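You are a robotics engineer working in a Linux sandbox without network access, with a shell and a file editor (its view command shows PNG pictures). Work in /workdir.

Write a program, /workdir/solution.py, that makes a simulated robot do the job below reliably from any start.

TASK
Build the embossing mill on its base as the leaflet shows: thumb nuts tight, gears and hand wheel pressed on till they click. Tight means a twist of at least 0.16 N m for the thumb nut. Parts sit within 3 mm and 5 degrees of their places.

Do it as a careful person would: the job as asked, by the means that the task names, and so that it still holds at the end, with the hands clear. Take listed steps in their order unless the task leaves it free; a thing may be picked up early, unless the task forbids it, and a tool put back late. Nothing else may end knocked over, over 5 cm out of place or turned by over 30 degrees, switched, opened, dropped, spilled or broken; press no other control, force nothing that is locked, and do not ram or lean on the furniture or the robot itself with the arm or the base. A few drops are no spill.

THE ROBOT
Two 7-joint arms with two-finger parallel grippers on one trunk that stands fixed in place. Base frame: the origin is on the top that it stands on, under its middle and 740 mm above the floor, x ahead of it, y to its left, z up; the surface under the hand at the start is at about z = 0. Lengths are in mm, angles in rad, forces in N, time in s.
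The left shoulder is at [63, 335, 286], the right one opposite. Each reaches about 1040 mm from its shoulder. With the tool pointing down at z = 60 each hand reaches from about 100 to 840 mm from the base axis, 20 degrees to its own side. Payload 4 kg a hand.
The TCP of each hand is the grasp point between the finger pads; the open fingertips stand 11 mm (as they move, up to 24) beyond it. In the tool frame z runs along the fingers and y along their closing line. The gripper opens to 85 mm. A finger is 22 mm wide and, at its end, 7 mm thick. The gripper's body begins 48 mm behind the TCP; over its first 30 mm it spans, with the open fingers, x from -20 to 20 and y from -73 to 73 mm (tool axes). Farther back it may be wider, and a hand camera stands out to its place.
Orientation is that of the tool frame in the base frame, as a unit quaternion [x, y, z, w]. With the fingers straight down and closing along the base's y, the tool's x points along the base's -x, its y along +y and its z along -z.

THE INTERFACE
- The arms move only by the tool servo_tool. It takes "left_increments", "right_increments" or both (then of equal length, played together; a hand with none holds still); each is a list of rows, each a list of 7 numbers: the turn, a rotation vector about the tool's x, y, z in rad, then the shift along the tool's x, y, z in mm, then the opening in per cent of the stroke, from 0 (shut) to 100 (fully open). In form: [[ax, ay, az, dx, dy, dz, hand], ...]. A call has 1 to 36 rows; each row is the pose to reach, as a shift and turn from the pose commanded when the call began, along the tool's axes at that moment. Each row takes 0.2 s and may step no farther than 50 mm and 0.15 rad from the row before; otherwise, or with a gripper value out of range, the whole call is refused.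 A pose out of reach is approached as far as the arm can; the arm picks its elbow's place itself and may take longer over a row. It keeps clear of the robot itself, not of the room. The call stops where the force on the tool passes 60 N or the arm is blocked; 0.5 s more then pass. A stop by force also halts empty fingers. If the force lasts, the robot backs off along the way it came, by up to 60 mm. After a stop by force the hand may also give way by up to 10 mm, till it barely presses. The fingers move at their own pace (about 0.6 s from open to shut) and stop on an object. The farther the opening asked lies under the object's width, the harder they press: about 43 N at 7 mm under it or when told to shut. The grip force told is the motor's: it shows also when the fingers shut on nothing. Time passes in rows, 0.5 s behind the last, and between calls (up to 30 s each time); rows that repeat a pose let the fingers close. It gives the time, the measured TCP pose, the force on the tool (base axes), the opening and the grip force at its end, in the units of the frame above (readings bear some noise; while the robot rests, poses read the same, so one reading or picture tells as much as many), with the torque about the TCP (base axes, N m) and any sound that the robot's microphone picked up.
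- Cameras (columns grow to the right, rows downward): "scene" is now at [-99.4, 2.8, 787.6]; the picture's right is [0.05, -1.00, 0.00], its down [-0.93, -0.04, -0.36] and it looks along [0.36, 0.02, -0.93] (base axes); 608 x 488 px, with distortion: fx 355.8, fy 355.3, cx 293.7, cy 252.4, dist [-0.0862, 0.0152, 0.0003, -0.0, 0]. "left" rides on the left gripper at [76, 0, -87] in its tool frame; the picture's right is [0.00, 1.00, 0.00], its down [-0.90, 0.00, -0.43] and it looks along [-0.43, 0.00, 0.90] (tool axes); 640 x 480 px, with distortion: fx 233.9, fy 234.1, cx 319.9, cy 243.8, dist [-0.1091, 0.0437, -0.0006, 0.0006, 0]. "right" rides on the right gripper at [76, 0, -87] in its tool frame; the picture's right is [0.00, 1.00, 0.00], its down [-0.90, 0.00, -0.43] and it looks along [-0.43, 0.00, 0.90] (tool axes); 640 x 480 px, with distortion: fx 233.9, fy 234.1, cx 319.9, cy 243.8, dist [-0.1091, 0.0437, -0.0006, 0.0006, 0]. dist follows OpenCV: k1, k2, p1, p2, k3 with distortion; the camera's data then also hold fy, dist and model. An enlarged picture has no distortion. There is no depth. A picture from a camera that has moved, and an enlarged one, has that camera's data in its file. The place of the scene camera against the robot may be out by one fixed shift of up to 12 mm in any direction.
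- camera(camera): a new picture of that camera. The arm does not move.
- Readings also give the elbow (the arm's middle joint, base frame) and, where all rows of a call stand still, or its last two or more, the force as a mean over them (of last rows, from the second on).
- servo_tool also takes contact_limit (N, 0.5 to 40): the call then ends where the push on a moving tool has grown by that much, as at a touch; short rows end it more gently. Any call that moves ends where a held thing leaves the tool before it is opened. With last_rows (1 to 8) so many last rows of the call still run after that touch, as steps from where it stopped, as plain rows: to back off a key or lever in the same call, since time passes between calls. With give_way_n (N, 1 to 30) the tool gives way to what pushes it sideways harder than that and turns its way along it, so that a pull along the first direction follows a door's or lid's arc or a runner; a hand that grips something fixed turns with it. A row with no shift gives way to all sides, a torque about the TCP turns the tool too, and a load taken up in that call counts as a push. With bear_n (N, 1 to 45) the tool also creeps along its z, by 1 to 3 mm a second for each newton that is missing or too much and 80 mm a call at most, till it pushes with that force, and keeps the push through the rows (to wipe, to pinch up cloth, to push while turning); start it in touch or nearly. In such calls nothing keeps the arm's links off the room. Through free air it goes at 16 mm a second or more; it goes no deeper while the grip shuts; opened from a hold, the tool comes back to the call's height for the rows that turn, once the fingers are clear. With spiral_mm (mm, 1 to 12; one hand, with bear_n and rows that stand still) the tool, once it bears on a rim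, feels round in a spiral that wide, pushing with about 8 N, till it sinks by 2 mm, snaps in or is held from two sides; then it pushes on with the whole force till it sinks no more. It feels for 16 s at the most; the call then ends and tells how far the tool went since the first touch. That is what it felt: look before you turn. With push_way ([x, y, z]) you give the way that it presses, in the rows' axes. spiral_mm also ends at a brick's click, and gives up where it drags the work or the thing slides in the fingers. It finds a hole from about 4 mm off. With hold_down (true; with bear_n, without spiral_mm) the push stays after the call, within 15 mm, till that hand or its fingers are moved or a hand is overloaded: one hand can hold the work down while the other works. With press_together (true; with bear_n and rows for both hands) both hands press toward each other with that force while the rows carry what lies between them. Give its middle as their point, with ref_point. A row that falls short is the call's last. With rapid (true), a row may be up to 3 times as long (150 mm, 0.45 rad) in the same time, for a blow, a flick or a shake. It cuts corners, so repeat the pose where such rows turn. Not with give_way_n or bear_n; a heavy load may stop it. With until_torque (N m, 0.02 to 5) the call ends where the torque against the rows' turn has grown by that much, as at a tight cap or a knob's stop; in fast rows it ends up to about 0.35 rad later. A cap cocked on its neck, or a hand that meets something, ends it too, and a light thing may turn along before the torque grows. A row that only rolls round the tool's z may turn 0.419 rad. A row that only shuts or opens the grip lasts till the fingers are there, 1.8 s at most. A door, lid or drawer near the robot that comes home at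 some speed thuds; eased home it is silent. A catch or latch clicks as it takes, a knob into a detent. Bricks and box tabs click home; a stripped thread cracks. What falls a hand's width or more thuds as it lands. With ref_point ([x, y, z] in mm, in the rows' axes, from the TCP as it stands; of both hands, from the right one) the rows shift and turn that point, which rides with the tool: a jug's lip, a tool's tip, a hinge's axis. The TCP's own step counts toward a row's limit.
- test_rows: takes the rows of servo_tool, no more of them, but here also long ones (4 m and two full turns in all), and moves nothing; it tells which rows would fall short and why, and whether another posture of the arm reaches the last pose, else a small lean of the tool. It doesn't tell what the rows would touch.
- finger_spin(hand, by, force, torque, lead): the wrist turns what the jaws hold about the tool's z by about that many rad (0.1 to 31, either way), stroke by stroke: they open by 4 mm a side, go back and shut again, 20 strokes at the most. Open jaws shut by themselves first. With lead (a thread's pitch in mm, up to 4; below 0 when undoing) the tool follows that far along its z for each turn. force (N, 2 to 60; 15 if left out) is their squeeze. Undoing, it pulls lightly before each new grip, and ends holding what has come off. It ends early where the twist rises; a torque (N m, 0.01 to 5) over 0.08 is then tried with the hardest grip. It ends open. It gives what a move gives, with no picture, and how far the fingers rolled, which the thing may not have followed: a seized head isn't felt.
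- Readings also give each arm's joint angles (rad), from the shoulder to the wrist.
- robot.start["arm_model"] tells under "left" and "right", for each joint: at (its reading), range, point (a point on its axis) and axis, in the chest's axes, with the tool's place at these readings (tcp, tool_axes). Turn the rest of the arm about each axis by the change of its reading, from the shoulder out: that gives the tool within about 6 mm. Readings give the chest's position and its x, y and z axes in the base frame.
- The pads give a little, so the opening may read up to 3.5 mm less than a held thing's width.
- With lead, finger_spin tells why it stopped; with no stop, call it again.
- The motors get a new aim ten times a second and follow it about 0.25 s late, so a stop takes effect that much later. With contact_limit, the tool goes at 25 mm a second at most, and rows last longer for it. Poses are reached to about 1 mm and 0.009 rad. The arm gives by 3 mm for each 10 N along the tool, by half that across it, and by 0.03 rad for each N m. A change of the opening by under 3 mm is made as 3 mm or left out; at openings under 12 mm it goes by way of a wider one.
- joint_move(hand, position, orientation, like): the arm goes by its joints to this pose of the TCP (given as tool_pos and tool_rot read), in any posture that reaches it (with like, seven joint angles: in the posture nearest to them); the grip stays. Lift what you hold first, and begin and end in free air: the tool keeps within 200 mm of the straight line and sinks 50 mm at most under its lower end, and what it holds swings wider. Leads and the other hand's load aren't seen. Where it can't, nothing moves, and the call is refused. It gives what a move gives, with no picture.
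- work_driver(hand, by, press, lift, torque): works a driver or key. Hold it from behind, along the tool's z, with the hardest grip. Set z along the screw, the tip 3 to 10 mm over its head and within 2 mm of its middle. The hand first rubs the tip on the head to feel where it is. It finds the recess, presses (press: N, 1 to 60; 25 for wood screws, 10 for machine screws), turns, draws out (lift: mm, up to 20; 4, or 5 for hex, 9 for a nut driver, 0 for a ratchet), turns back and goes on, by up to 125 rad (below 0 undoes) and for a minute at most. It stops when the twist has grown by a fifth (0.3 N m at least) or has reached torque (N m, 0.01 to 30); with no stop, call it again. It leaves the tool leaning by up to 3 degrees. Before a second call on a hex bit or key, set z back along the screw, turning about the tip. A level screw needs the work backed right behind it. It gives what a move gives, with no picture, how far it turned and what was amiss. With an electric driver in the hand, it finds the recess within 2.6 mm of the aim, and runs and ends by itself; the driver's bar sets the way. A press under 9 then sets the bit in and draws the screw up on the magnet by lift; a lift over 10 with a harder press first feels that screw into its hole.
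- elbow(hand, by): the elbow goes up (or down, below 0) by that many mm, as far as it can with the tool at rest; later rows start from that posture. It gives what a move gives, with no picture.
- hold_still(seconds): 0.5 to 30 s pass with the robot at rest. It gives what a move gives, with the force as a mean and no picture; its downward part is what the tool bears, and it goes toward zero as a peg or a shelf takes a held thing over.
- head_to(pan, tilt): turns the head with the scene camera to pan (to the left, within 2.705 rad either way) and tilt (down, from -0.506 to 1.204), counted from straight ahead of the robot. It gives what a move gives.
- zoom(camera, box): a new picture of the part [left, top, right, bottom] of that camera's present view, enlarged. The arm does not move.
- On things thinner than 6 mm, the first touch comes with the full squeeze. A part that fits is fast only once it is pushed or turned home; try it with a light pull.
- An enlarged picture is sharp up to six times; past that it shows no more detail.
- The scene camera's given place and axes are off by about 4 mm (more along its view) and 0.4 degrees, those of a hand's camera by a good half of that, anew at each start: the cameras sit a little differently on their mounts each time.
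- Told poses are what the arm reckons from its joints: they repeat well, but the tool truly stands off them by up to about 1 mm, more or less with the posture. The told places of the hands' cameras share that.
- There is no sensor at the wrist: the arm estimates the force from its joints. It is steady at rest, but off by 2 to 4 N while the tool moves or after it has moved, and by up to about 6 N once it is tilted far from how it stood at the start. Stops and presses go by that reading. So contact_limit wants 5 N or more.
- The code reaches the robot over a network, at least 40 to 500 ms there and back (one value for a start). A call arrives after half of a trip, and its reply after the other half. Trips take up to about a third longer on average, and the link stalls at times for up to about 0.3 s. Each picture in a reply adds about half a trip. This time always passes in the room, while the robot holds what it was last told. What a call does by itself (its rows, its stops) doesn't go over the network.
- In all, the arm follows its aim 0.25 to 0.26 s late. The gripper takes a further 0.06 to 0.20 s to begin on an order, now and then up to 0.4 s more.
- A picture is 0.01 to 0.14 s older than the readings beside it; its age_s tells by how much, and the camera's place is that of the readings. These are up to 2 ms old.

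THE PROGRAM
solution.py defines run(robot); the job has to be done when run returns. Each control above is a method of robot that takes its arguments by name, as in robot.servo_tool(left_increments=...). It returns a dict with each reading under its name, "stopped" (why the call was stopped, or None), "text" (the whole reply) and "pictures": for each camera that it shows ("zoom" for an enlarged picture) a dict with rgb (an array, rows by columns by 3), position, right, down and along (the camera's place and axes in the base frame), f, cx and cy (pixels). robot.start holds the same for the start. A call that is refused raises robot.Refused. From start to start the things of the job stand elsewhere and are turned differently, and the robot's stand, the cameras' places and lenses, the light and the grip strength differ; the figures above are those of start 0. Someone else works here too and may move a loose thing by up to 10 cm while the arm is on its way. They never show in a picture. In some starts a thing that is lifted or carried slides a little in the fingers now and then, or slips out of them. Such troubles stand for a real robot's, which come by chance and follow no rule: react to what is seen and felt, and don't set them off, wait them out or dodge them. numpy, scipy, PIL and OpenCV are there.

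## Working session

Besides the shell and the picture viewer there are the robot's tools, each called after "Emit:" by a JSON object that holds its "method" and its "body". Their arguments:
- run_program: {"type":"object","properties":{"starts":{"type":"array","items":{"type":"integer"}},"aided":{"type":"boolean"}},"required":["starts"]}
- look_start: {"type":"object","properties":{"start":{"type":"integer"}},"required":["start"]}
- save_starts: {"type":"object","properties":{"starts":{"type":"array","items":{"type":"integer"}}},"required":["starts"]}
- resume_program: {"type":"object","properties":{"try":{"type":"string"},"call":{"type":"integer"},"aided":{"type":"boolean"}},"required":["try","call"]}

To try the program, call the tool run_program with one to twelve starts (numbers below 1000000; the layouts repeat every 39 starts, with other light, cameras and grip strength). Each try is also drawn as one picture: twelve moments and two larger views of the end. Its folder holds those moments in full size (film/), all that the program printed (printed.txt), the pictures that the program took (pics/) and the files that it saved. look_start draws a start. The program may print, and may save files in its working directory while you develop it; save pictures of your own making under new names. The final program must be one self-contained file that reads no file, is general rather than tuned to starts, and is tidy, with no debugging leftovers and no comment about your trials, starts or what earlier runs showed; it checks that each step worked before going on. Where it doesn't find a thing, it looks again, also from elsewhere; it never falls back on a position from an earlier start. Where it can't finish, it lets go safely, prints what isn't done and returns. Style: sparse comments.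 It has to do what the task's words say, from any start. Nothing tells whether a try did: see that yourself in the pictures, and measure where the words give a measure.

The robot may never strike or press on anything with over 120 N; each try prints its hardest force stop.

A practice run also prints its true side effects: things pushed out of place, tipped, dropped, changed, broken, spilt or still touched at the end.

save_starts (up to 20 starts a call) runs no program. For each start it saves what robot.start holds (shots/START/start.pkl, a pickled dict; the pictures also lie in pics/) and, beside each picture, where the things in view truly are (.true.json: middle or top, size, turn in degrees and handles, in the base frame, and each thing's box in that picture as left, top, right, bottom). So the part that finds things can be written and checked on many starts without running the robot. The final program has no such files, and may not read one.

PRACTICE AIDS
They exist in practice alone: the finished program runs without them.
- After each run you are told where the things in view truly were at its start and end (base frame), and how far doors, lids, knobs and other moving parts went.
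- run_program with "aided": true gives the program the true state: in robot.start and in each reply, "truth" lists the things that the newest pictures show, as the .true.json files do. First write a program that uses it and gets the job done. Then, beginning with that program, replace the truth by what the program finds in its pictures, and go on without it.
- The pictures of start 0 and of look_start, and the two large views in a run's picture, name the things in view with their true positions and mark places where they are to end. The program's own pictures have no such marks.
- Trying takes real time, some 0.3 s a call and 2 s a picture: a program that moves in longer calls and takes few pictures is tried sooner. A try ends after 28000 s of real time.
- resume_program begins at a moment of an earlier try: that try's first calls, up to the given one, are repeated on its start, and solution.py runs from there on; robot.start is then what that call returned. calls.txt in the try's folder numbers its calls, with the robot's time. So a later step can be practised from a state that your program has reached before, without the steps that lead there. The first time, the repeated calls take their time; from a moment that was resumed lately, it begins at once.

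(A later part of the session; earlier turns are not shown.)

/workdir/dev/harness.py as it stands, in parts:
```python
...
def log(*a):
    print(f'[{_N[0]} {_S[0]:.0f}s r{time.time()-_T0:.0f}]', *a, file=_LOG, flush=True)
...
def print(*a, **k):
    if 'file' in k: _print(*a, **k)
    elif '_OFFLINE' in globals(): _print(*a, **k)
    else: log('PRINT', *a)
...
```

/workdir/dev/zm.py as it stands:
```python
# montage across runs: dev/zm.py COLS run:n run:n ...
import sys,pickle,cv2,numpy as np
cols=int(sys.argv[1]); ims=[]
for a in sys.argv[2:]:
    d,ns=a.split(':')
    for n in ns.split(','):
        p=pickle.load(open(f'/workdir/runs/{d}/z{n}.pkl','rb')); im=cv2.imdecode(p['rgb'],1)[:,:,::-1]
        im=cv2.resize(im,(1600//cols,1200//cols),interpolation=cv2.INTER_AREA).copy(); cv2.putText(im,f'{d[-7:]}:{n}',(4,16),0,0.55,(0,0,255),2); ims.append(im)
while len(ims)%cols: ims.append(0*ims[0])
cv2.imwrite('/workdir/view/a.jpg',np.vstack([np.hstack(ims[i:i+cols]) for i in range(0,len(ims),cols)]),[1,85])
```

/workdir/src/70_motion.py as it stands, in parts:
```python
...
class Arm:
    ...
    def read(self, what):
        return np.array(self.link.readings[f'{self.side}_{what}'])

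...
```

```bash
cd /workdir && dev/l 043_start214 382 535 210 | cut -c1-220
```

```text
382 offset ('pressure pad', 0.93, ([ 0.69, 0.21, -1.06, -0.03, -0.38, -0.79])) (1.0s)
382 RESULT True
382 CKPT p12 call 382
382 ===== 13 top bridge
382 choose ('top bridge', 'right', 3.9, 'grasp', ([ -0. , -0.05, 36.73, -127.19, 127.19, 0.2 ]), 'tilt', 0, 'open', (32.0), 'rel', 0.0, ([ 0., 0., 120.])) (0.2s)
383 sv left 7 {} [460.6, -57.3, 381.9] gap 27.2 F [-2.9, 0.7, 2.1]  
384 sv left 8 {} [574.5, 152.2, 621.2] gap 27.2 F [-4.6, 2.4, 1.0]  
385 sv left 8 {} [524.2, 328.2, 794.5] gap 27.2 F [-5.0, 1.3, 1.8]  
386 sv right 1 {'cl': 40} [525.4, -327.9, 794.1] gap 32.4 F [-1.4, -0.8, 2.8]  
387 sv right 9 {} [621.5, -348.8, 435.2] gap 32.4 F [-1.4, -1.8, -0.1]  
388 sv right 10 {} [541.0, -369.1, 122.6] gap 32.4 F [-1.3, -2.5, -1.9]  
389 update 8 [('top bridge', 543.9, -369.3, 16.7, 79, 'r0t0', 1.65)]
389 choose ('top bridge', 'right', 2.1, 'grasp', ([ -0. , -0.04, 36.72, -127.21, 127.21, 0.15]), 'tilt', 0, 'open', (32.0), 'rel', 0.0, ([ 0., 0., 120.])) (0.1s)
390 sv right 2 {} [544.4, -368.8, 40.0] gap 32.4 F [0.0, -2.5, -1.2]  
391 sv right 1 {'cl': 9} [544.2, -368.7, 37.8] gap 32.4 F [-1.8, -2.0, -1.1]  
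392 sv right 1 {'cl': 40} [544.2, -368.8, 38.0] gap 16.0 F [-2.4, -2.1, -0.7]  
393 sight_load 0.69 moved [-0.33 -1.06 0.81] [-0. -0.14 -0.08] at [-0.32 -1.06 21.53]
394 sv right 10 {} [501.8, -228.0, 284.4] gap 16.0 F [-1.0, -2.8, -4.5]  
395 sv right 9 {} [277.7, -45.2, 206.1] gap 16.0 F [-0.4, -2.8, -3.9]  
396 sv right 3 {} [247.9, -39.5, 199.8] gap 16.0 F [0.1, -1.9, -4.6]  
397 sight_load 0.65 moved [0.67 2.32 0.15] [ 0.45 -0.11 0.03] at [ 0.35 1.26 21.67]
398 sight_seat (([ 0., -0., 0., -0., 0., 0.]), 'part', ([ 1.94, 0.63, 42.05, 0.17, 0.51, -0.3 ])) (2.8s)
399 sv right 3 {} [245.9, -40.3, 186.4] gap 16.0 F [-1.7, -1.6, -2.8]  
400 sv right 8 {'cl': 8} [245.8, -38.9, 181.8] gap 16.0 F [-0.5, -2.6, -4.0]  STOP stopped in row 5 (right hand): CONTACT
401 sv right 3 {'bear_n': 9, 'push_way': ([-0. , -0.01, 1. ]), 'spiral_mm': 3} [247.7, -39.6, 161.8] gap 16.0 F [-0.1, 0.1, -3.2]  STOP stopped in row 3 (right hand): it sank and bears again, or is held from tw
401 pressed 20.0 moment [-0.05 -0.08 0.05]
401 advance (True, (4.0, 6.5, 4, 8), 'part', ([1.86, 2.16, 4.11, 2.6 , 0.34, 0.11])) (14.5s)
402 sv right 1 {'cl': 15} [248.0, -39.4, 161.7] gap 16.0 F [-1.7, -2.2, 5.5]  
402 advance (True, (0.4, 4.5, 45, 15), 'part', ([2.26, 2.36, 4.01, 2.6 , 0.18, 0.19])) (3.5s)
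403 sv right 1 {'cl': 40} [247.9, -39.4, 161.9] gap 23.2 F [-1.3, -0.5, -2.0]  
404 sv right 2 {} [248.3, -39.3, 196.3] gap 23.2 F [0.2, -1.2, -2.3]  
405 offset ('top bridge', 0.7, ([ 1.6 , 2.04, 3.98, 2.93, -0.78, 0.16])) (1.1s)
406 sv right 2 {} [247.0, -35.6, 205.8] gap 23.2 F [-0.7, -2.5, -1.9]  
407 sv right 1 {'cl': 40} [247.0, -35.6, 205.6] gap 16.4 F [-0.8, -2.5, -2.0]  
408 sv right 6 {'cl': 7} [247.0, -35.8, 180.8] gap 16.4 F [-1.2, -2.8, 1.6]  STOP stopped in row 6 (right hand): CONTACT
409 sv right 3 {'bear_n': 10, 'push_way': ([-0.05, -0. , 1. ])} [248.0, -35.6, 179.8] gap 16.8 F [-0.4, -2.7, 9.1]  
409 pressed 1.0 moment [ 0.01 -0.19 0.05]
410 sv right 2 {'cl': 20} [246.5, -35.6, 202.1] gap 16.4 F [-1.6, 0.2, -0.7]  
411 sv right 2 {'cl': 20} [246.5, -35.6, 205.7] gap 16.4 F [-1.3, -1.3, -2.1]  
411 push ('felt', 3.0) (22.4s)
412 sv right 2 {} [246.5, -35.5, 205.7] gap 16.4 F [-1.4, -1.3, -2.1]  
413 sv right 1 {'cl': 40} [246.8, -35.5, 205.8] gap 0.0 F [-1.2, -1.9, -2.2]  
414 sv right 6 {'cl': 7} [246.9, -35.5, 181.0] gap 0.0 F [-1.2, -2.9, 2.6]  STOP stopped in row 6 (right hand): CONTACT
415 sv right 3 {'bear_n': 16, 'push_way': ([-0.05, -0. , 1. ])} [246.9, -35.4, 180.8] gap 0.0 F [-3.8, -6.2, 16.4]  
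415 pressed 0.2 moment [ 0.45 -0.1 0.08]
416 sv right 2 {'cl': 20} [246.6, -35.5, 199.2] gap 0.0 F [1.1, -0.7, -2.2]  
417 sv right 2 {'cl': 20} [247.3, -35.5, 205.6] gap 0.0 F [-1.2, -0.5, -2.2]  
417 push ('felt', 4.0) (32.6s)
418 sv right 1 {'cl': 40} [247.2, -35.6, 205.3] gap 16.0 F [-1.2, -0.6, -2.1]  
419 sv right 4 {} [246.9, -39.6, 206.5] gap 16.0 F [-0.2, -0.2, -0.6]  
420 sv right 6 {'cl': 7} [247.3, -39.9, 181.7] gap 16.0 F [-2.1, -1.8, 0.1]  STOP stopped in row 6 (right hand): CONTACT
421 sv right 3 {'bear_n': 16, 'push_way': ([0., 0., 1.])} [249.4, -39.2, 180.7] gap 16.8 F [0.2, -7.9, 15.8]  
421 pressed 1.0 moment [ 0.37 -0.36 0. ]
422 sv right 2 {'cl': 20} [247.1, -39.1, 199.3] gap 16.0 F [-2.4, -2.0, -3.2]  
423 sv right 2 {'cl': 20} [247.3, -38.7, 206.0] gap 16.0 F [-0.7, -3.2, -2.2]  
423 push ('felt', 4.5) (26.3s)
424 sv right 1 {} [246.9, -40.3, 205.6] gap 16.0 F [-0.4, -0.3, -0.8]  
425 sv right 1 {'cl': 40} [247.0, -40.3, 205.7] gap 0.0 F [-0.7, -1.1, -0.8]  
426 sv right 6 {'cl': 7} [247.3, -39.6, 181.0] gap 0.0 F [-0.3, -1.1, 3.1]  STOP stopped in row 6 (right hand): CONTACT
427 sv right 3 {'bear_n': 16, 'push_way': ([0., 0., 1.])} [247.3, -39.7, 180.8] gap 0.0 F [-2.4, -5.3, 16.9]  
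427 pressed 0.2 moment [0.23 0. 0.06]
428 sv right 2 {'cl': 20} [246.8, -39.7, 199.9] gap 0.0 F [-1.0, -0.9, -4.0]  
429 sv right 2 {'cl': 20} [247.7, -39.5, 205.9] gap 0.0 F [-3.0, -0.6, -1.9]  
429 push ('felt', 4.5) (31.1s)
430 sv right 9 {} [504.9, -89.4, 463.7] gap 0.0 F [-1.4, -1.3, -0.3]  
431 sv right 8 {} [547.9, -279.2, 730.3] gap 0.0 F [-0.8, -1.2, 0.4]  
432 sv right 4 {} [524.7, -327.2, 794.9] gap 0.0 F [-0.8, -0.6, 1.9]  
433 sv left 1 {'cl': 40} [524.1, 328.4, 794.4] gap 16.4 F [-5.0, 1.4, 2.0]  
434 sv left 8 {} [533.8, 91.4, 568.5] gap 16.4 F [-2.8, 0.6, 0.7]  
435 sv left 6 {} [422.5, -31.9, 381.1] gap 16.4 F [-1.8, 0.7, 2.6]  
436 sv left 4 {} [309.2, -53.3, 263.8] gap 16.4 F [-3.3, 2.1, 0.7]  
437 sv left 4 {} [246.7, -39.0, 208.1] gap 16.4 F [0.5, 1.8, 2.7]  
438 sv left 6 {'cl': 7} [247.3, -40.1, 182.5] gap 16.4 F [-1.7, 1.1, 9.1]  
439 sv left 3 {'bear_n': 16, 'push_way': ([-0.39, 0.01, 0.92])} [247.3, -40.4, 182.3] gap 16.4 F [-1.9, 1.6, 15.6]  
439 pressed 0.2 moment [ 0.04 0. -0.25]
440 sv left 2 {'cl': 20} [247.8, -39.7, 201.9] gap 16.4 F [-3.1, 0.4, 3.7]  
441 sv left 2 {'cl': 20} [247.6, -39.2, 208.2] gap 16.4 F [-1.9, -0.4, 2.5]  
441 push ('felt', 3.5) (33.5s)
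442 sv left 1 {} [247.6, -39.0, 208.3] gap 16.4 F [-0.9, 0.2, 2.5]  
443 sv left 1 {'cl': 40} [247.6, -39.2, 208.6] gap 0.0 F [-0.8, -0.2, 2.0]  
444 sv left 6 {'cl': 7} [247.2, -39.4, 179.2] gap 0.0 F [-0.5, 1.6, 1.9]  
445 sv left 3 {'bear_n': 16, 'push_way': ([-0.39, -0. , 0.92])} [247.4, -39.5, 177.7] gap 0.0 F [-0.6, 3.3, 15.5]  
445 pressed 1.5 moment [-0.13 0.09 -0.33]
446 sv left 2 {'cl': 20} [247.1, -39.4, 202.2] gap 0.0 F [-1.5, -0.4, 1.7]  
447 sv left 2 {'cl': 20} [247.1, -39.1, 208.1] gap 0.0 F [-1.5, -1.0, 1.7]  
447 push ('felt', -0.5) (35.6s)
447 RESULT True
447 CKPT p13 call 447
447 ===== 14 thumb nut
447 choose ('thumb nut', 'left', 3.39, 'grasp', ([ 0. , -6.86, 30.85, -116.41, 116.41, 20.51]), 'tilt', 20, 'open', 41.6, 'rel', 0.0, ([ 30., 70., 128.])) (5.6s)
448 sv left 1 {'cl': 40} [247.1, -39.1, 207.9] gap 42.0 F [-1.6, -0.9, 1.8]  
449 sv left 4 {} [246.8, -66.0, 207.8] gap 42.0 F [-2.3, 0.7, 1.4]  
450 sv left 6 {} [245.2, -101.9, 206.0] gap 42.0 F [-2.6, 1.6, 0.8]  
451 sv left 8 {} [243.0, -145.8, 202.0] gap 42.0 F [0.0, 0.1, 1.2]  
452 sv left 6 {} [241.4, -154.7, 115.4] gap 42.0 F [-1.1, 1.1, 1.5]  
453 update 7 [('thumb nut', 238.8, -148.4, 9.0, 0, 'r0t0', 1.68)]
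453 choose ('thumb nut', 'left', 2.63, 'grasp', ([ 0. , -11.28, 32.36, -111.02, 111.02, 28.7 ]), 'tilt', 29, 'open', 41.6, 'rel', 0.0, ([ 30., 70., 128.])) (4.1s)
454 sv left 4 {} [238.9, -159.9, 51.0] gap 42.0 F [-0.9, 1.0, 2.7]  
455 sv left 1 {'cl': 9} [238.6, -159.9, 32.2] gap 42.0 F [-0.8, 2.4, 2.4]  
456 sv left 1 {'cl': 40} [238.7, -160.0, 32.6] gap 25.6 F [0.1, 1.5, 2.4]  
457 sight_load 0.92 moved [-1.13 1.02 0.06] [-0.08 -0.12 0.03] at [ 0.32 1.09 25.96]
458 sv left 11 {} [239.5, -158.3, 197.2] gap 14.8 F [-0.4, 1.1, 2.4]  STOP stopped in row 5 (left hand): the held thing left the tool 
458 PRINT the thumb nut left the fingers; trying again
459 sv left 1 {'cl': 40} [239.3, -158.3, 197.5] gap 42.0 F [-0.4, 1.1, 2.4]  
460 sv left 2 {'cl': 20} [239.7, -156.7, 267.9] gap 42.0 F [0.0, 0.6, 0.5]  
460 ELBOW off 390 in 2 rows, clear 48 [ 1.4 0.94 0.4 0.62 -0.12 2.05 0.45]
461 sv left 1 {'cl': 40} [239.8, -156.7, 267.6] gap 84.8 F [0.0, 0.6, 0.5]  
462 sv left 3 {} [250.9, -152.2, 240.2] gap 84.8 F [-1.1, 1.2, 1.9]  
462 REFUSED sv was refused: row 1 steps farther than a row can; nothing moved
463 sv left 3 {} [248.1, -147.9, 234.7] gap 84.8 F [-1.0, 0.4, 1.6]  
464 sv left 2 {} [244.0, -147.5, 235.9] gap 84.8 F [0.1, 1.3, 1.4]  
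465 sv left 3 {} [238.4, -146.1, 235.9] gap 84.8 F [0.3, 0.4, 0.8]  
466 update 7 [('blue gear', 319.4, -242.2, 6.1, 6, 'r0t0', 1.75), ('yellow gear', 334.7, -311.7, 6.1, 6, 'r0t0', 1.67), ('thumb nut', 83.8, -221.4, 8.9, 0, 'r0t0', 1.66), ('hand wheel', 214.4, -345.1, 20.3, -29
468 sv left 3 {} [283.8, -145.9, 235.6] gap 84.8 F [-0.5, -0.8, 0.8]  
470 sv left 4 {} [215.5, -108.0, 236.5] gap 84.8 F [-0.7, 0.2, 0.7]  
472 sv left 4 {} [215.8, -184.9, 235.9] gap 84.8 F [-0.4, 0.8, -0.6]  
473 trace thumb nut 4 [(83.2, -221.5, 8.8, 'r0t0', 1.65), (240.5, -307.0, 9.1, 'r2t180', 1.63)] (9s)
473 choose ('thumb nut', 'right', 3.89, 'grasp', ([ 0. , 0. , 28.6 , 127.27, 127.27, -0.02]), 'tilt', 0, 'open', 41.6, 'rel', 0.0, ([ 30., 70., 128.])) (3.1s)
474 sv left 3 {} [315.0, -169.1, 317.7] gap 84.8 F [-0.6, -0.2, 0.4]  
475 sv left 5 {} [450.6, -84.8, 457.3] gap 84.8 F [-2.9, -0.5, -0.2]  
476 sv left 8 {} [553.7, 154.6, 676.5] gap 84.8 F [-3.1, -1.4, 1.4]  
477 sv left 7 {} [524.2, 327.8, 795.3] gap 84.8 F [-6.4, 0.1, 2.2]  
478 sv right 1 {'cl': 40} [524.7, -327.3, 794.8] gap 41.6 F [-1.2, -1.7, 0.4]  
479 sv right 9 {} [613.1, -430.0, 441.2] gap 41.6 F [-1.3, -2.3, 0.5]  
480 sv right 7 {} [494.2, -476.0, 174.6] gap 41.6 F [-1.7, -3.5, -0.1]  
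481 sv right 4 {} [434.5, -473.1, 113.1] gap 41.6 F [0.9, -1.4, -1.0]  
482 update 7 [('thumb nut', 435.2, -473.4, 7.8, 0, 'r0t1', 1.66)]
482 choose ('thumb nut', 'right', 2.26, 'grasp', ([ 0. , 0.13, 29.85, 127.07, 127.07, -0.47]), 'tilt', 0, 'open', 41.6, 'rel', 0.0, ([ 30., 70., 128.])) (0.8s)
483 sv right 2 {} [434.7, -473.2, 47.5] gap 41.6 F [1.4, -1.9, -0.1]  
484 sv right 1 {'cl': 9} [435.6, -473.8, 28.8] gap 41.6 F [-0.2, -2.2, 0.1]  
485 sv right 1 {'cl': 40} [435.6, -473.8, 28.9] gap 26.0 F [-0.2, -2.5, -0.2]  
486 sight_load 0.89 moved [ 0.69 1.14 -0.87] [ 0.09 -0.14 -0. ] at [ 0.71 1.07 19.98]
487 sv right 11 {} [416.3, -116.6, 164.5] gap 26.0 F [0.2, -2.0, -2.4]  
488 sv right 7 {} [275.8, 30.7, 189.7] gap 26.0 F [0.2, -1.5, -0.6]  
489 sight_load 0.89 moved [-0.49 0.12 0.31] [ 0.08 -0.07 -0. ] at [ 0.22 1.19 20.28]
490 sight_seat (([ 1.28, -0.6 , -0.63, -0.08, 0.04, -0.09]), 'part', ([-1.34, 0.89, 33.02, -0.15, 0.27, -0.11])) (1.2s)
491 sv right 3 {} [277.3, 28.6, 177.9] gap 26.0 F [-0.5, -2.5, -0.5]  
492 sv right 7 {'cl': 6} [276.6, 30.9, 173.1] gap 26.0 F [-0.1, -1.3, -0.9]  STOP stopped in row 5 (right hand): CONTACT
493 sv right 3 {'bear_n': 9, 'push_way': ([ 0. , -0.01, 1. ]), 'spiral_mm': 3} [278.6, 30.6, 164.4] gap 26.0 F [1.1, -2.5, 0.6]  STOP stopped in row 3 (right hand): it sank and bears again, or is held from two 
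493 pressed 8.7 moment [0.46 0.07 0.07]
494 sv right 3 {'cl': 6} [278.7, 30.6, 164.4] gap 26.0 F [0.9, -2.7, 0.5]  STOP stopped in row 3 (right hand): CONTACT
494 advance (True, (1.5, 11.0, 3, 6), 'part', ([ 1.72, 0.94, 7.73, 0.09, 0.03, -1.41])) (25.0s)
495 sv right 3 {'bear_n': 5, 'push_way': ([ 0., -0., 1.])} [278.7, 30.6, 164.4] gap 26.0 F [0.8, -3.5, 4.1]  
495 pressed 0.0 moment [0.38 0.19 0.07]
496 finger_spin right 0 {'by': 12.566370614359172, 'lead': 1.25, 'torque': 0.24} [278.6, 30.8, 161.8] gap 38.8 F [0.3, -1.5, -1.2]  
497 finger_spin right 0 {'by': 12.566370614359172, 'lead': 1.25, 'torque': 0.24} [278.6, 30.7, 160.2] gap 39.2 F [-0.2, -1.4, -0.6]  
498 finger_spin right 0 {'by': 12.566370614359172, 'lead': 1.25, 'torque': 0.24} [278.4, 30.6, 160.0] gap 38.4 F [-1.0, -2.7, -1.5]  STOP the twist at the wrist rose to the torque asked for 
499 finger_spin right 0 {'by': 1.5707963267948966, 'lead': 1.25, 'torque': 0.24} [278.2, 30.7, 159.9] gap 38.4 F [0.5, -3.0, -0.7]  STOP the twist at the wrist rose to the torque asked for 
500 sv right 2 {} [278.5, 31.2, 190.7] gap 38.4 F [-0.1, -2.1, -1.3]  
501 offset ('thumb nut', 0.88, ([ 0.37, 1.1 , 2.54, -0.46, -0.22, 0. ])) (1.0s)
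501 RESULT True
501 CKPT p14 call 501
501 ===== 15 thumb nut
501 choose ('thumb nut', 'right', 3.79, 'grasp', ([ 3.2 , 0. , 30.14, -179.32, -0. , 15.69]), 'tilt', 10, 'open', 41.6, 'rel', 0.0, ([-30., 70., 128.])) (0.9s)
502 sv right 1 {'cl': 40} [278.2, 30.8, 190.5] gap 41.2 F [0.1, -2.2, -1.9]  
503 sv right 10 {} [395.8, -343.7, 145.0] gap 41.2 F [-0.9, 0.2, 0.7]  
504 sv right 6 {} [244.2, -529.5, 119.8] gap 41.2 F [-0.4, -1.3, -3.2]  
505 sv right 3 {} [203.8, -542.8, 114.4] gap 41.2 F [2.5, -0.8, -1.4]  
506 update 6 [('thumb nut', 200.3, -543.1, 8.7, 0, 'r0t0', 1.64)]
506 choose ('thumb nut', 'right', 2.56, 'grasp', ([ 3.25, 0. , 30.4 , 179.31, 0. , -15.72]), 'tilt', 10, 'open', 41.6, 'rel', 0.0, ([-30., 70., 128.])) (0.8s)
507 sv right 2 {} [204.1, -543.1, 49.8] gap 41.2 F [0.5, -1.1, -1.3]  
508 sv right 1 {'cl': 9} [202.8, -543.8, 30.0] gap 41.2 F [-0.1, 0.3, -1.3]  
509 sv right 1 {'cl': 40} [202.9, -543.9, 31.0] gap 25.6 F [-0.1, -0.6, -1.1]  
510 sight_load 0.92 moved [ 0.88 -1.15 0.7 ] [-0.07 0.43 0.02] at [ 1.33 -1.15 22.36]
511 sv right 10 {} [391.4, -285.7, 173.5] gap 25.6 F [0.6, -2.4, -1.9]  
512 sv right 8 {} [254.3, 4.4, 241.7] gap 25.6 F [1.1, -1.4, -1.8]  
513 sv right 5 {} [218.9, 29.6, 193.1] gap 25.6 F [0.5, -2.1, -2.7]  
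514 sight_load 0.92 moved [-0.3 0.44 0.13] [-0.07 -0.22 0.01] at [ 1.03 -0.71 22.49]
515 sight_seat (([ 1.63, 0.31, -0.24, -0.06, -0.01, -0.16]), 'part', ([-2.74, -0.39, 34. , -0.05, 0.2 , 0.12])) (1.4s)
516 sv right 3 {} [221.2, 29.8, 179.9] gap 25.6 F [0.0, -1.8, -1.1]  
517 sv right 7 {'cl': 6} [222.1, 30.4, 167.2] gap 25.6 F [0.8, -0.4, 0.9]  STOP stopped in row 7 (right hand): CONTACT
517 advance (True, (1.5, 11.0, 3, 6), 'part', ([ 0.47, 0.46, 8.1 , -0.09, 0.2 , -0.34])) (3.5s)
518 sv right 1 {'cl': 40} [221.8, 29.8, 166.7] gap 32.4 F [0.4, -1.5, -1.7]  
519 sv right 2 {} [221.7, 30.1, 193.7] gap 32.4 F [-0.8, -1.8, -1.3]  
520 offset ('thumb nut', 0.86, ([ 0.05, 0.82, 7.08, 0. , -0.43, 0. ])) (1.0s)
520 PRINT SQUARE [ 2.91 -0.77 31.31 -179.13 -0.03 16.03]
521 sv right 1 {'cl': 40} [221.5, 29.9, 193.2] gap 37.6 F [-0.6, -1.7, -1.5]  
522 sv right 8 {} [221.6, 29.4, 190.6] gap 37.6 F [1.0, -0.4, -1.2]  
523 sv right 10 {} [219.2, 29.2, 189.7] gap 37.6 F [1.3, -2.4, -1.4]  
524 sv right 9 {} [218.4, 30.9, 189.6] gap 37.6 F [0.4, -1.5, -0.9]  
525 sight_seat (([ 1.21, -0.03, 0.2 , 0.01, 0.01, 0.01]), 'part', ([ 0.36, 0.56, 32.83, -0.09, -0.38, -0.05])) (1.0s)
526 sv right 2 {'cl': 9} [218.1, 30.5, 164.4] gap 37.6 F [0.1, -0.4, -1.0]  
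527 sv right 1 {'cl': 40} [217.8, 30.7, 165.5] gap 25.6 F [-0.4, -1.4, -1.2]  
528 sv right 3 {'bear_n': 5, 'push_way': ([-0., -0., 1.])} [217.8, 30.7, 165.5] gap 25.6 F [-0.8, -4.2, 6.4]  
528 pressed 0.0 moment [0.44 0.03 0.01]
529 finger_spin right 0 {'by': 12.566370614359172, 'lead': 1.25, 'torque': 0.24} [218.7, 30.5, 163.9] gap 38.4 F [0.1, -2.6, -2.0]  
530 finger_spin right 0 {'by': 12.566370614359172, 'lead': 1.25, 'torque': 0.24} [218.7, 30.8, 161.8] gap 38.4 F [0.1, -1.1, -1.7]  STOP the twist at the wrist rose to the torque asked for 
531 finger_spin right 0 {'by': 1.5707963267948966, 'lead': 1.25, 'torque': 0.24} [218.7, 30.8, 161.7] gap 38.4 F [-0.7, -0.9, -1.1]  STOP the twist at the wrist rose to the torque asked for 
532 sv right 2 {} [218.5, 30.2, 190.8] gap 38.4 F [0.1, -1.6, -2.9]  
533 offset ('thumb nut', 0.86, ([ 0.51, 1.26, 2.11, -0.54, 0.39, 0. ])) (1.0s)
533 RESULT True
533 CKPT p15 call 533
533 ===== 16 thumb nut
533 choose ('thumb nut', 'left', 4.74, 'grasp', ([ -0.97, 3.61, 31.03, 99.36, 129.49, -17.52]), 'tilt', 20, 'open', 41.6, 'rel', 0.0, ([ 30., -70., 128.])) (2.6s)
534 sv right 7 {} [444.1, 11.4, 385.7] gap 38.4 F [-0.7, -0.9, -0.4]  
535 sv right 9 {} [562.9, -214.4, 668.4] gap 38.4 F [-0.5, -1.5, 0.2]  
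```

View /workdir/runs/043_start214/film.png

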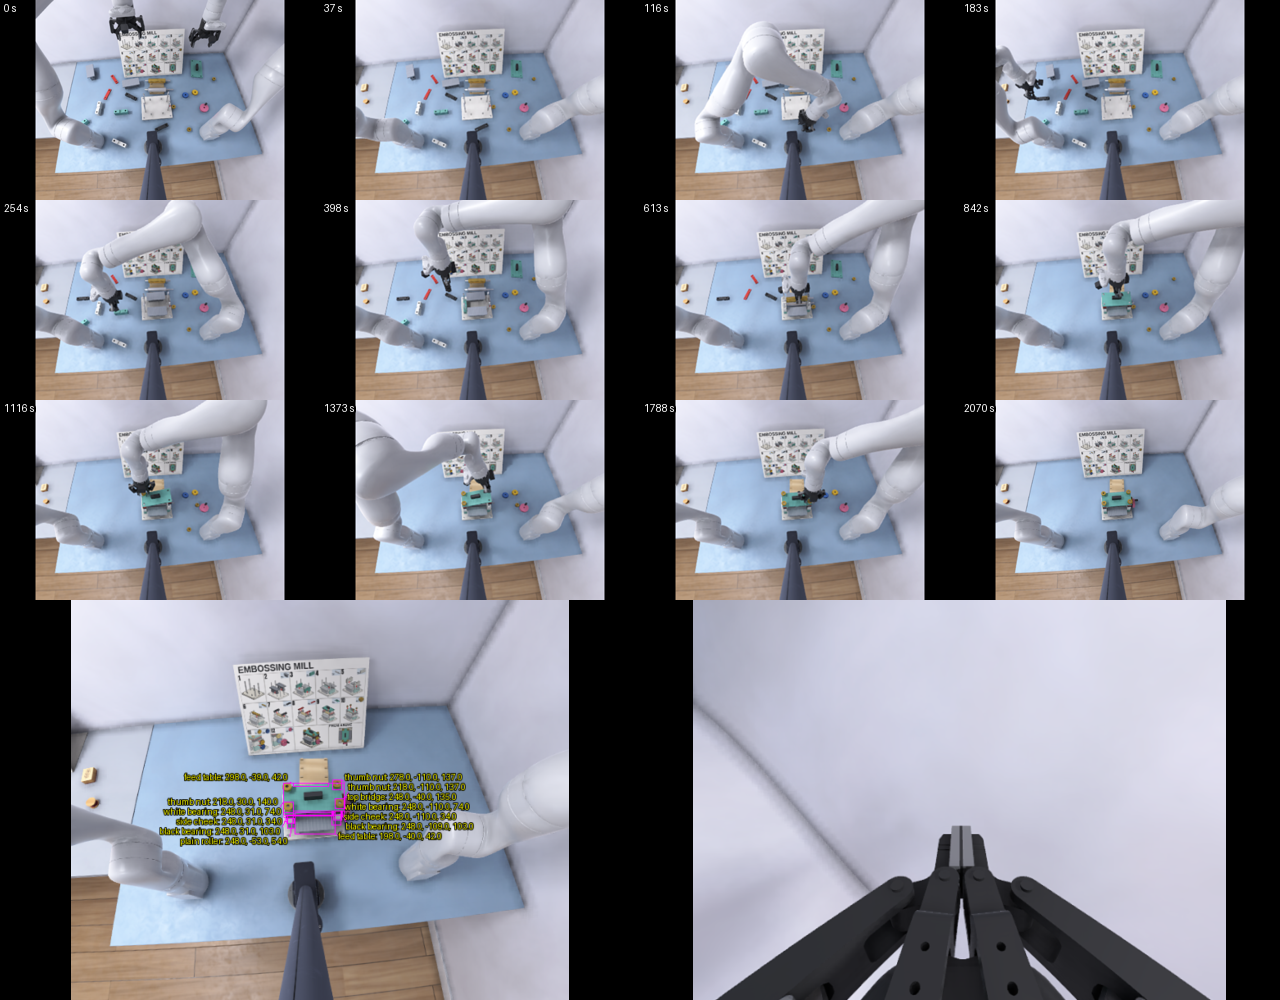

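```bash
cd /workdir && grep -A1 "finger_spin" runs/043_start214/log.txt | grep text | cut -c1-420 | head -12; python3 - <<'EOF'
import glob,re
import numpy as np
for kind in ('thumb nut','top bridge','pressure pad','black bearing','white bearing','side cheek','feed table','plain roller','patterned roller'):
    rows=[]
    for f in sorted(glob.glob('/workdir/runs/04[3]*/log.txt')+glob.glob('/workdir/runs/03[3-9]*/log.txt')):
        L=open(f).read().split('\n')
        for i,l in enumerate(L):
            if "offset ('"+kind in l and 'RESULT True' in L[i+1]:
                v=[float(x) for x in re.findall(r'-?\d+\.\d*',l.split('offset')[1])]
                rows.append(v[:7]+[f.split('/')[-2]])
    a=np.array([r[:7] for r in rows]); 
    print(kind,len(a),'z pct',np.percentile(a[:,3],[0,1,10,50,90,99,100]).round(2),'tiltx',np.percentile(abs(a[:,4]),[50,90,99,100]).round(2),'tilty',np.percentile(abs(a[:,5]),[50,90,99,100]).round(2))
    print('   ',[(r[-1],r[0],r[3],r[4],r[5]) for r in rows if r[3]>1.2 or (kind in('top bridge',) and abs(r[4])>1.2)])
EOF
```

```text
[496 1036s r2059]    text: fingers rolled: 12.566 | strokes: 5
[497 1116s r2336]    text: fingers rolled: 8.657 | strokes: 7
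[498 1128s r2387]    text: fingers rolled: 0.035 | strokes: 2 | stopped: the twist at the wrist rose to the torque asked for
[499 1140s r2438]    text: fingers rolled: 0.035 | strokes: 2 | stopped: the twist at the wrist rose to the torque asked for
[529 1236s r2581]    text: fingers rolled: 12.566 | strokes: 5
[530 1303s r2823]    text: fingers rolled: 9.198 | strokes: 8 | stopped: the twist at the wrist rose to the torque asked for
[531 1315s r2878]    text: fingers rolled: 0.035 | strokes: 2 | stopped: the twist at the wrist rose to the torque asked for
[606 1469s r3151]    text: fingers rolled: 12.566 | strokes: 5
[607 1528s r3243]    text: fingers rolled: 12.566 | strokes: 6
[608 1595s r3343]    text: fingers rolled: 12.095 | strokes: 7 | stopped: the twist at the wrist rose to the torque asked for
[609 1606s r3362]    text: fingers rolled: 0.035 | strokes: 2 | stopped: the twist at the wrist rose to the torque asked for
[687 1788s r3615]    text: fingers rolled: 12.566 | strokes: 5
thumb nut 270 z pct [-2.24 -1.88 -1.33 -0.8  -0.16  0.97  2.54] tiltx [0.43 0.74 0.93 1.41] tilty [0.46 0.75 1.01 1.24]
    [('035_start84', 0.8, 2.52, -1.41, 0.02), ('043_start214', 0.88, 2.54, -0.46, -0.22), ('043_start214', 0.86, 2.11, -0.54, 0.39)]
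top bridge 65 z pct [-4.48 -2.37 -0.96 -0.65 -0.3   1.23  2.54] tiltx [0.17 0.29 1.18 2.52] tilty [0.54 0.69 0.77 0.81]
    [('035_start83', 0.62, 2.54, -0.03, 0.08), ('039_start173', 0.7, -4.48, -2.52, -0.57)]
pressure pad 135 z pct [-2.83 -1.97 -1.62 -0.96 -0.31  1.03  1.33] tiltx [0.08 0.18 0.25 0.25] tilty [0.19 0.58 0.88 0.89]
    [('043_start221', 0.82, 1.33, -0.08, -0.23)]
black bearing 138 z pct [-2.57 -2.46 -1.81 -1.15 -0.39  0.47  1.34] tiltx [0.14 0.82 1.07 1.14] tilty [0.36 0.74 1.12 1.28]
    [('043_start220', 0.81, 1.34, 0.1, 0.07)]
white bearing 139 z pct [-1.79 -1.69 -1.11 -0.66  0.07  0.6   0.98] tiltx [0.18 0.34 0.59 0.77] tilty [0.15 0.45 0.94 0.98]
    []
side cheek 142 z pct [-2.68 -2.09 -1.42 -0.78 -0.    1.61  2.58] tiltx [0.14 0.38 0.73 0.84] tilty [0.22 0.49 1.21 1.35]
    [('039_start156', 0.76, 2.0, 0.19, -1.3), ('039_start156', 0.82, 2.58, 0.12, -1.07)]
feed table 142 z pct [-1.43 -1.37 -1.18 -0.75 -0.41 -0.1  -0.08] tiltx [0.32 0.58 0.79 1.01] tilty [0.15 0.34 0.5  0.58]
    []
plain roller 67 z pct [-3.4  -3.33 -3.05 -1.71 -0.81 -0.21 -0.08] tiltx [0.42 1.1  1.32 1.35] tilty [0.   0.01 0.01 0.01]
    []
patterned roller 68 z pct [-2.55 -1.76 -1.13 -0.46  0.58  1.11  1.34] tiltx [0.84 1.37 1.93 2.12] tilty [0.   0.01 0.01 0.01]
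    [('037_start137', 0.56, 1.34, 0.85, -0.0)]
```

```bash
cd /workdir && python3 dev/zm.py 3 043_start214:397,398,405,490,501,533 && grep -h "RESULT\|offset ('thumb\|offset ('top" runs/035_start83/log.txt runs/035_start84/log.txt | grep -A1 "thumb\|bridge" | sed 's/np.float64//g' | cut -c1-150
```

```text
[239 431s r919] offset ('top bridge', 0.62, array([-0.5 ,  0.52,  2.54, -0.03,  0.08,  0.13])) (1.1s)
[239 431s r919] RESULT True
[258 640s r1394] offset ('thumb nut', 0.86, array([-0.6 ,  0.76,  0.34, -0.47, -0.36,  0.  ])) (1.2s)
[258 640s r1394] RESULT True
[277 862s r1906] offset ('thumb nut', 0.86, array([-0.78, -0.25, -0.04,  0.12, -0.91, -0.  ])) (1.2s)
[277 862s r1906] RESULT True
[298 1093s r2319] offset ('thumb nut', 0.87, array([ 0.64, -0.47, -0.5 ,  0.41,  0.6 , -0.  ])) (1.3s)
[298 1093s r2319] RESULT True
[313 1113s r2354] offset ('thumb nut', 0.87, array([ 0.11,  0.56,  5.96, -0.54,  0.43,  0.  ])) (1.3s)
[325 1319s r2642] offset ('thumb nut', 0.92, array([ 0.06,  0.88, -0.75, -0.71, -0.02,  0.  ])) (1.0s)
[325 1319s r2642] RESULT True
--
[250 438s r923] offset ('top bridge', 0.76, array([ 0.4 , -0.79, -0.65, -0.22, -0.56,  0.06])) (1.0s)
[250 438s r923] RESULT True
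[271 652s r1342] offset ('thumb nut', 0.91, array([-0.04,  0.73, -1.14, -0.1 , -0.58,  0.  ])) (1.7s)
[271 652s r1342] RESULT True
[290 864s r1750] offset ('thumb nut', 0.91, array([ 0.61,  0.4 , -1.32, -0.61,  0.4 ,  0.  ])) (1.5s)
[290 864s r1750] RESULT True
[311 1084s r2129] offset ('thumb nut', 0.8, array([-0.32,  1.11,  2.52, -1.41,  0.02,  0.  ])) (1.0s)
[311 1084s r2129] RESULT True
[330 1297s r2476] offset ('thumb nut', 0.92, array([-0.27,  0.17, -1.38, -0.77, -0.12,  0.  ])) (1.4s)
[330 1297s r2476] RESULT True
```

View /workdir/view/a.jpg

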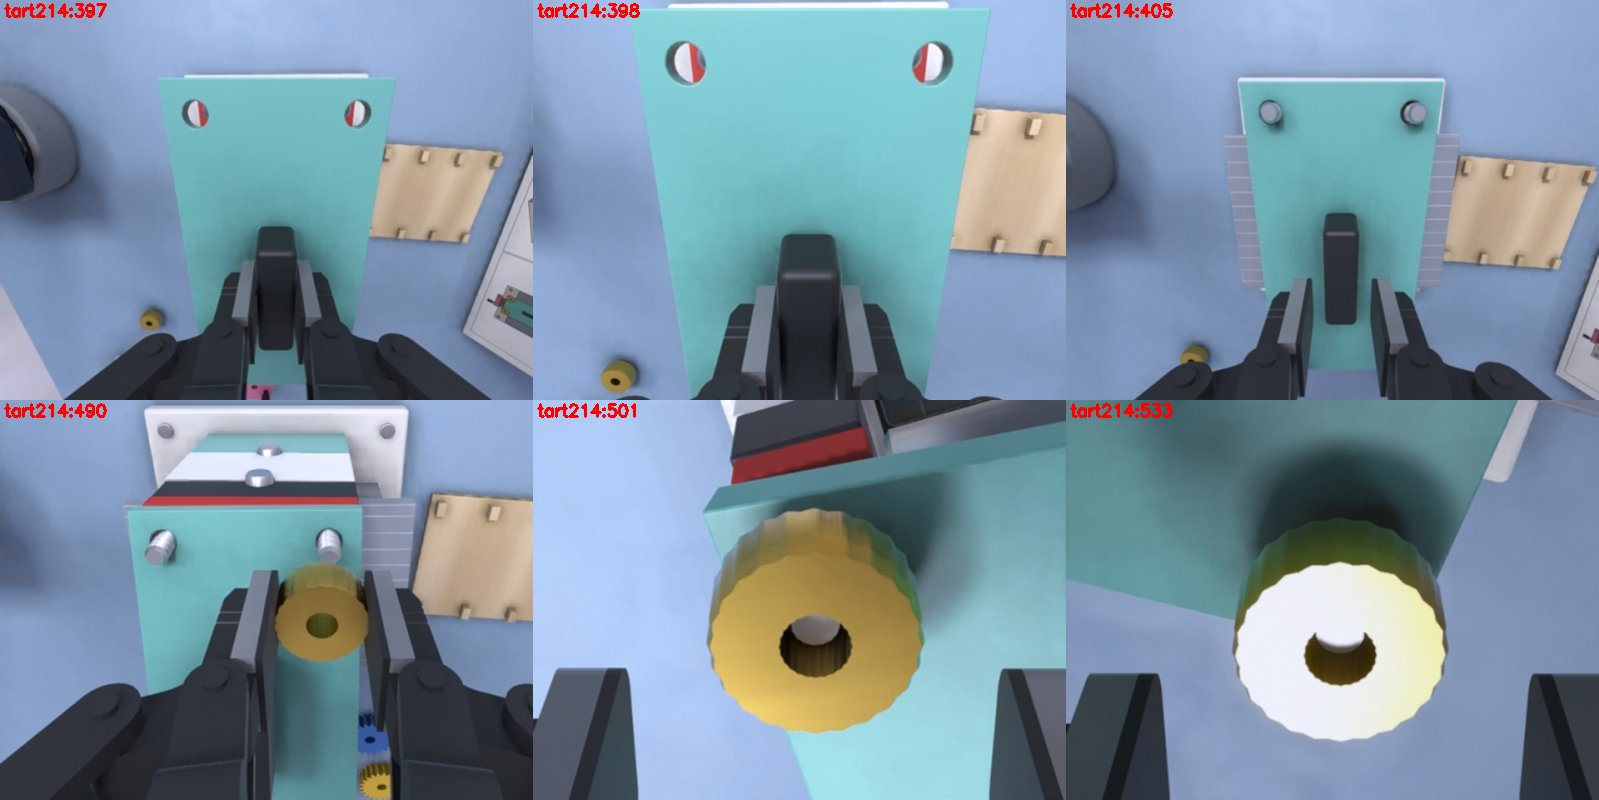

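```bash
cd /workdir && cat dev/load.py | head -30; ls runs/043_start214/z*.pkl | sed 's/.*\/z//; s/.pkl//' | sort -n | awk '$1>380' | tr '\n' ' '; dev/l 043_start214 598 720 200 | grep -v "^[0-9]* sv \|ELBOW" | cut -c1-200
```

```text
import sys,pickle,glob,time,json
for f in sorted(glob.glob('/workdir/src/*.py')): exec(compile(open(f).read(),f,'exec'))
sys.path.insert(0,'/workdir/dev'); from mont import mont
np.set_printoptions(precision=2,suppress=True,linewidth=160)
def L(n,d='runs/007_start5'): return pickle.load(open(f'/workdir/{d}/{n}.pkl','rb'))
def draw(v,items,k=1.0,others=()):
    im=cv2.resize(v.image[:,:,::-1].astype(np.uint8),None,fx=k,fy=k,interpolation=cv2.INTER_CUBIC)
    for shape,T in items:
        e=shape.outline(carry(inv(T),v.eye)); W=carry(T,e[:,:3]); W=W[v.shows(W,others)]
        for u in v.project(W): cv2.circle(im,tuple((((u+.5)*k-.5)*8).astype(int)),6,(0,0,255) ,-1,cv2.LINE_AA,3)
    return im
def fakezoom(p,box=None):
    H,W=p['rgb'].shape[:2]; box=np.array(box if box is not None else (0,0,W,H),float)
    K=np.array([[p['f'],0,p['cx']],[0,p['fy'],p['cy']],[0,0,1]]); k=W/(box[2]-box[0])
    K2=np.array([[p['f']*k,0,(p['cx']-box[0])*k],[0,p['f']*k,(p['cy']-box[1])*k],[0,0,1]])
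    m=cv2.initUndistortRectifyMap(K,np.array(p['dist']),None,K2,(W,int((box[3]-box[1])*k)),cv2.CV_32FC1)
    q={n:p[n] for n in('position','right','down','along')}; q.update(f=K2[0,0],cx=K2[0,2],cy=K2[1,2],rgb=cv2.remap(p['rgb'],*m,cv2.INTER_CUBIC))
    return q
PAL=dict(wood=(60,110,160),plate=(200,255,255),bench=(200,150,100),white=(255,255,255),grey=(150,150,150),steel=(120,120,120),black=(0,0,0),green=(0,200,0),red=(0,0,255),brass=(0,120,160),yellow=(0,255,255),blue=(255,0,0),pink=(255,0,255))
def classes(c):
    n=list(c.fits)[:-1]; i=np.argmax([c.fits[k] for k in n],0); return np.array([PAL[k] for k in n],np.uint8)[i]

_OFFLINE=1
exec(open('/workdir/dev/harness.py').read())
class _R:
    start={}
    class Refused(Exception): pass
_ROBOT[0]=_R()
def rundir(s): return s if '/' in str(s) else sorted(glob.glob(f'/workdir/runs/*_start{s}'))[-1]
def zpic(d,n):
382 389 393 397 398 405 453 457 466 467 469 471 473 482 486 489 490 501 506 510 514 515 520 525 533 546 550 568 569 572 575 582 583 585 587 589 592 596 601 602 611 616 620 625 642 644 646 651 657 658 665 666 672 673 675 677 679 680 683 692 696 700 707 708 724 728 734 735 751 755 760 761 601 sight_load 0.92 moved [-0.72 -0.14 0.3 ] [-0.05 -0.17 0. ] at [-0.96 -0.98 19.83]
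602 sight_seat (([-0.06, -0.34, -0.13, -0.03, -0.05, -0.1 ]), 'part', ([-1.04, -0.75, 34.2 , -0.15, -0.12, 0.07])) (1.4s)
604 advance (True, (1.5, 11.0, 3, 6), 'part', ([-0.16, -0.12, 7.2 , -0.15, -0.12, 0.07])) (4.0s)
605 pressed 0.0 moment [-0.15 -0.21 -0.28]
606 finger_spin left 0 {'by': 12.566370614359172, 'lead': 1.25, 'torque': 0.24} [278.1, -109.6, 161.8] gap 38.4 F [-1.4, 0.0, 2.3]  
607 finger_spin left 0 {'by': 12.566370614359172, 'lead': 1.25, 'torque': 0.24} [277.9, -109.6, 160.3] gap 38.4 F [-0.9, 0.0, 2.4]  
608 finger_spin left 0 {'by': 12.566370614359172, 'lead': 1.25, 'torque': 0.24} [278.2, -108.9, 158.8] gap 38.4 F [-0.9, -0.5, 1.5]  STOP the twist at the wrist rose to the torque asked for 
609 finger_spin left 0 {'by': 1.5707963267948966, 'lead': 1.25, 'torque': 0.24} [278.3, -108.9, 158.7] gap 38.4 F [0.4, 0.8, 2.9]  STOP the twist at the wrist rose to the torque asked for 
611 offset ('thumb nut', 0.91, ([-0.95, 0.44, -0.96, -0.51, 0.02, -0. ])) (1.1s)
611 RESULT True
611 CKPT p16 call 611
611 ===== 17 thumb nut
611 choose ('thumb nut', 'left', 5.78, 'grasp', ([ -10.49, -6.06, -9.86, -37.71, -10.11, -145.84]), 'tilt', 29, 'open', 41.6, 'rel', 0.0, 'RELOCATE') (3.2s)
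616 update 4 [('yellow gear', 334.5, -311.7, 7.1, 6, 'r0t0', 1.74), ('thumb nut', 239.5, -308.0, 8.5, -15, 'r2t179', 1.71), ('hand wheel', 214.0, -345.3, 20.8, -39, 'r0t0', 1.66), ('blue gear', 319.1,
616 choose ('thumb nut', 'left', 4.12, 'grasp', ([ 4.67, -8.09, -10.51, -15.49, -26.83, -58.61]), 'tilt', 29, 'open', 41.6, 'rel', 0.0, 'RELOCATE') (2.3s)
620 sight_load 0.93 moved [-0.43 -0.85 -1.24] [ 0.03 -0.77 -0.01] at [ 1.06 -0.91 20.36]
625 sight_load 0.93 moved [ 2.22 1.8 -0. ] [-0.01 0.15 -0.02] at [ 3.28 0.88 20.36]
629 choose ('thumb nut', 'right', 4.56, 'grasp', ([ 7.93, -13.73, 15.12, -91.12, 52.61, 90.45]), 'tilt', 0, 'open', 41.6, 'rel', 0.0, ([-30., -70., 128.])) (0.4s)
642 update 4 [('thumb nut', 528.2, -406.6, 9.1, -15, 'r2t180', 1.18)]
642 choose ('thumb nut', 'right', 4.62, 'grasp', ([ -6.06, -10.49, -9.85, -30.25, -17.47, -116.99]), 'tilt', 29, 'open', 41.6, 'rel', 0.0, 'RELOCATE') (3.0s)
644 update 4 [('thumb nut', 525.5, -405.9, 8.9, 0, 'r0t0', 1.25)]
644 choose ('thumb nut', 'right', 2.24, 'grasp', ([ 0. , -0. , 28.61, -109.57, -142.8 , -0.01]), 'tilt', 0, 'open', 41.6, 'rel', 0.0, ([-30., -70., 128.])) (0.4s)
646 update 4 [('thumb nut', 523.6, -404.1, 12.6, 44, 'r1t90', 1.41)]
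646 choose ('thumb nut', 'right', 2.8, 'grasp', ([ 0. , 15.93, 15.01, 69.31, 69.31, -69.26]), 'tilt', 0, 'open', 41.6, 'rel', 0.0, ([-30., -70., 128.])) (0.4s)
651 sight_load 0.92 moved [-0.19 1.5 0. ] [-0.01 -0.95 0.08] at [ 5.81 1.42 15.94]
657 sight_load 0.9 moved [ 0.24 -2.63 0.32] [ 0. 0.14 -0.09] at [ 6.05 -1.21 16.27]
658 sight_seat (([ 0.26, -0.08, 0.21, -0.01, 0.01, 0.02]), 'part', ([ 1.44, 1.73, 33.53, 0.25, 0.05, -0.06])) (1.9s)
661 pressed 9.0 moment [ 0.24 -0.18 0.88]
662 advance (True, (1.5, 11.0, 3, 6), 'part', ([1.6 , 0.91, 6.71, 0.86, 0.19, 0.01])) (12.9s)
665 offset ('thumb nut', 0.39, ([ 1.04, 0.63, 14.73, -0.01, 0.01, -0. ])) (0.9s)
666 offset ('thumb nut', 0.39, ([ 0.91, 0.68, 8.72, -0.04, 0.1 , -0. ])) (1.1s)
666 PRINT the thumb nut is not on its seat; trying again
672 update 3 [('blue gear', 321.6, -240.2, 6.0, 23, 'r0t0', 1.57)]
679 trace thumb nut 4 [(219.4, -108.0, 145.1, 'r0t1', 1.3)] (2s)
679 choose NESTED (0.0s)
680 offset ('thumb nut', 0.79, ([ 0.66, 1.55, 9.12, -0.32, 0.77, 0. ])) (2.3s)
680 PRINT SQUARE [ 1.14 16.17 15.29 69.91 69.9 -68.88]
683 sight_seat (([1.37, 1.14, 0.28, 0.03, 0.02, 0.02]), 'part', ([-1.39, -1.44, 32.95, 0.01, 0.19, 0.05])) (1.0s)
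686 pressed 0.0 moment [ 0.08 -0.09 0.02]
687 finger_spin right 0 {'by': 12.566370614359172, 'lead': 1.25, 'torque': 0.24} [218.6, -109.2, 163.8] gap 38.8 F [-0.8, -1.8, -1.5]  
688 finger_spin right 0 {'by': 12.566370614359172, 'lead': 1.25, 'torque': 0.24} [218.2, -109.4, 161.3] gap 38.8 F [0.2, -0.5, -1.2]  
689 finger_spin right 0 {'by': 12.566370614359172, 'lead': 1.25, 'torque': 0.24} [219.0, -109.6, 158.7] gap 39.2 F [0.0, -0.7, -0.6]  STOP the twist at the wrist rose to the torque asked for 
690 finger_spin right 0 {'by': 1.5707963267948966, 'lead': 1.25, 'torque': 0.24} [218.9, -109.5, 158.6] gap 38.4 F [-0.2, -0.9, -0.4]  STOP the twist at the wrist rose to the torque asked for 
692 offset ('thumb nut', 0.84, ([ 0.94, 0.53, -1.45, 0.4 , -0.31, 0. ])) (1.1s)
692 RESULT True
692 CKPT p17 call 692
692 ===== 18 yellow gear
692 choose ('yellow gear', 'right', 5.23, 'grasp', ([ 1.05, -0.28, 26.5 , -173.25, 22.81, 30.59]), 'tilt', 20, 'open', 56.4, 'rel', 0.0, ([ 0., -83., 94.])) (4.1s)
696 update 3 [('blue gear', 322.7, -241.4, 6.1, 23, 'r0t0', 1.59), ('yellow gear', 338.2, -311.1, 6.5, 6, 'r0t0', 1.53), ('hand wheel', 234.3, -341.3, 19.8, 104, 'r0t0', 1.0)]
696 choose ('yellow gear', 'right', 3.9, 'grasp', ([ 1.02, -0.27, 26.48, -173.27, 22.81, 30.48]), 'tilt', 20, 'open', 56.4, 'rel', 0.0, ([ 0., -83., 94.])) (3.7s)
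700 sight_load 0.94 moved [ 0.1 -1.29 -0.01] [ 0.03 -0.28 0.03] at [ 6. -1.26 19.64]
707 sight_load 0.91 moved [-0.57 2.2 0.6 ] [0.08 0.01 0.08] at [ 5.43 0.95 20.24]
708 sight_seat (([ 0.62, -0.01, 0.24, 0.02, 0.18, 0.01]), 'part', ([-0.11, -1.91, 29.18, 0. , -0.25, -0.23])) (2.9s)
710 advance (True, (0, 5, 4, 8), 'part', ([ 0.42, -0.22, -0.01, -0.13, 0.06, -0.06])) (18.2s)
716 pressed 4.19 moment [ 0.55 -0.23 0.39]
717 pressed 1.2 moment [ 0.35 -0.26 0.45]
719 push ('felt', -3.5) (52.7s)
719 RESULT True
719 CKPT p18 call 719
719 ===== 19 blue gear
719 choose ('blue gear', 'right', 5.7, 'grasp', ([ 1.12, 0. , 26.59, 174.27, 0. , -45.05]), 'tilt', 29, 'open', 56.4, 'rel', 0.0, ([ 0., -83., 54.])) (4.6s)
```

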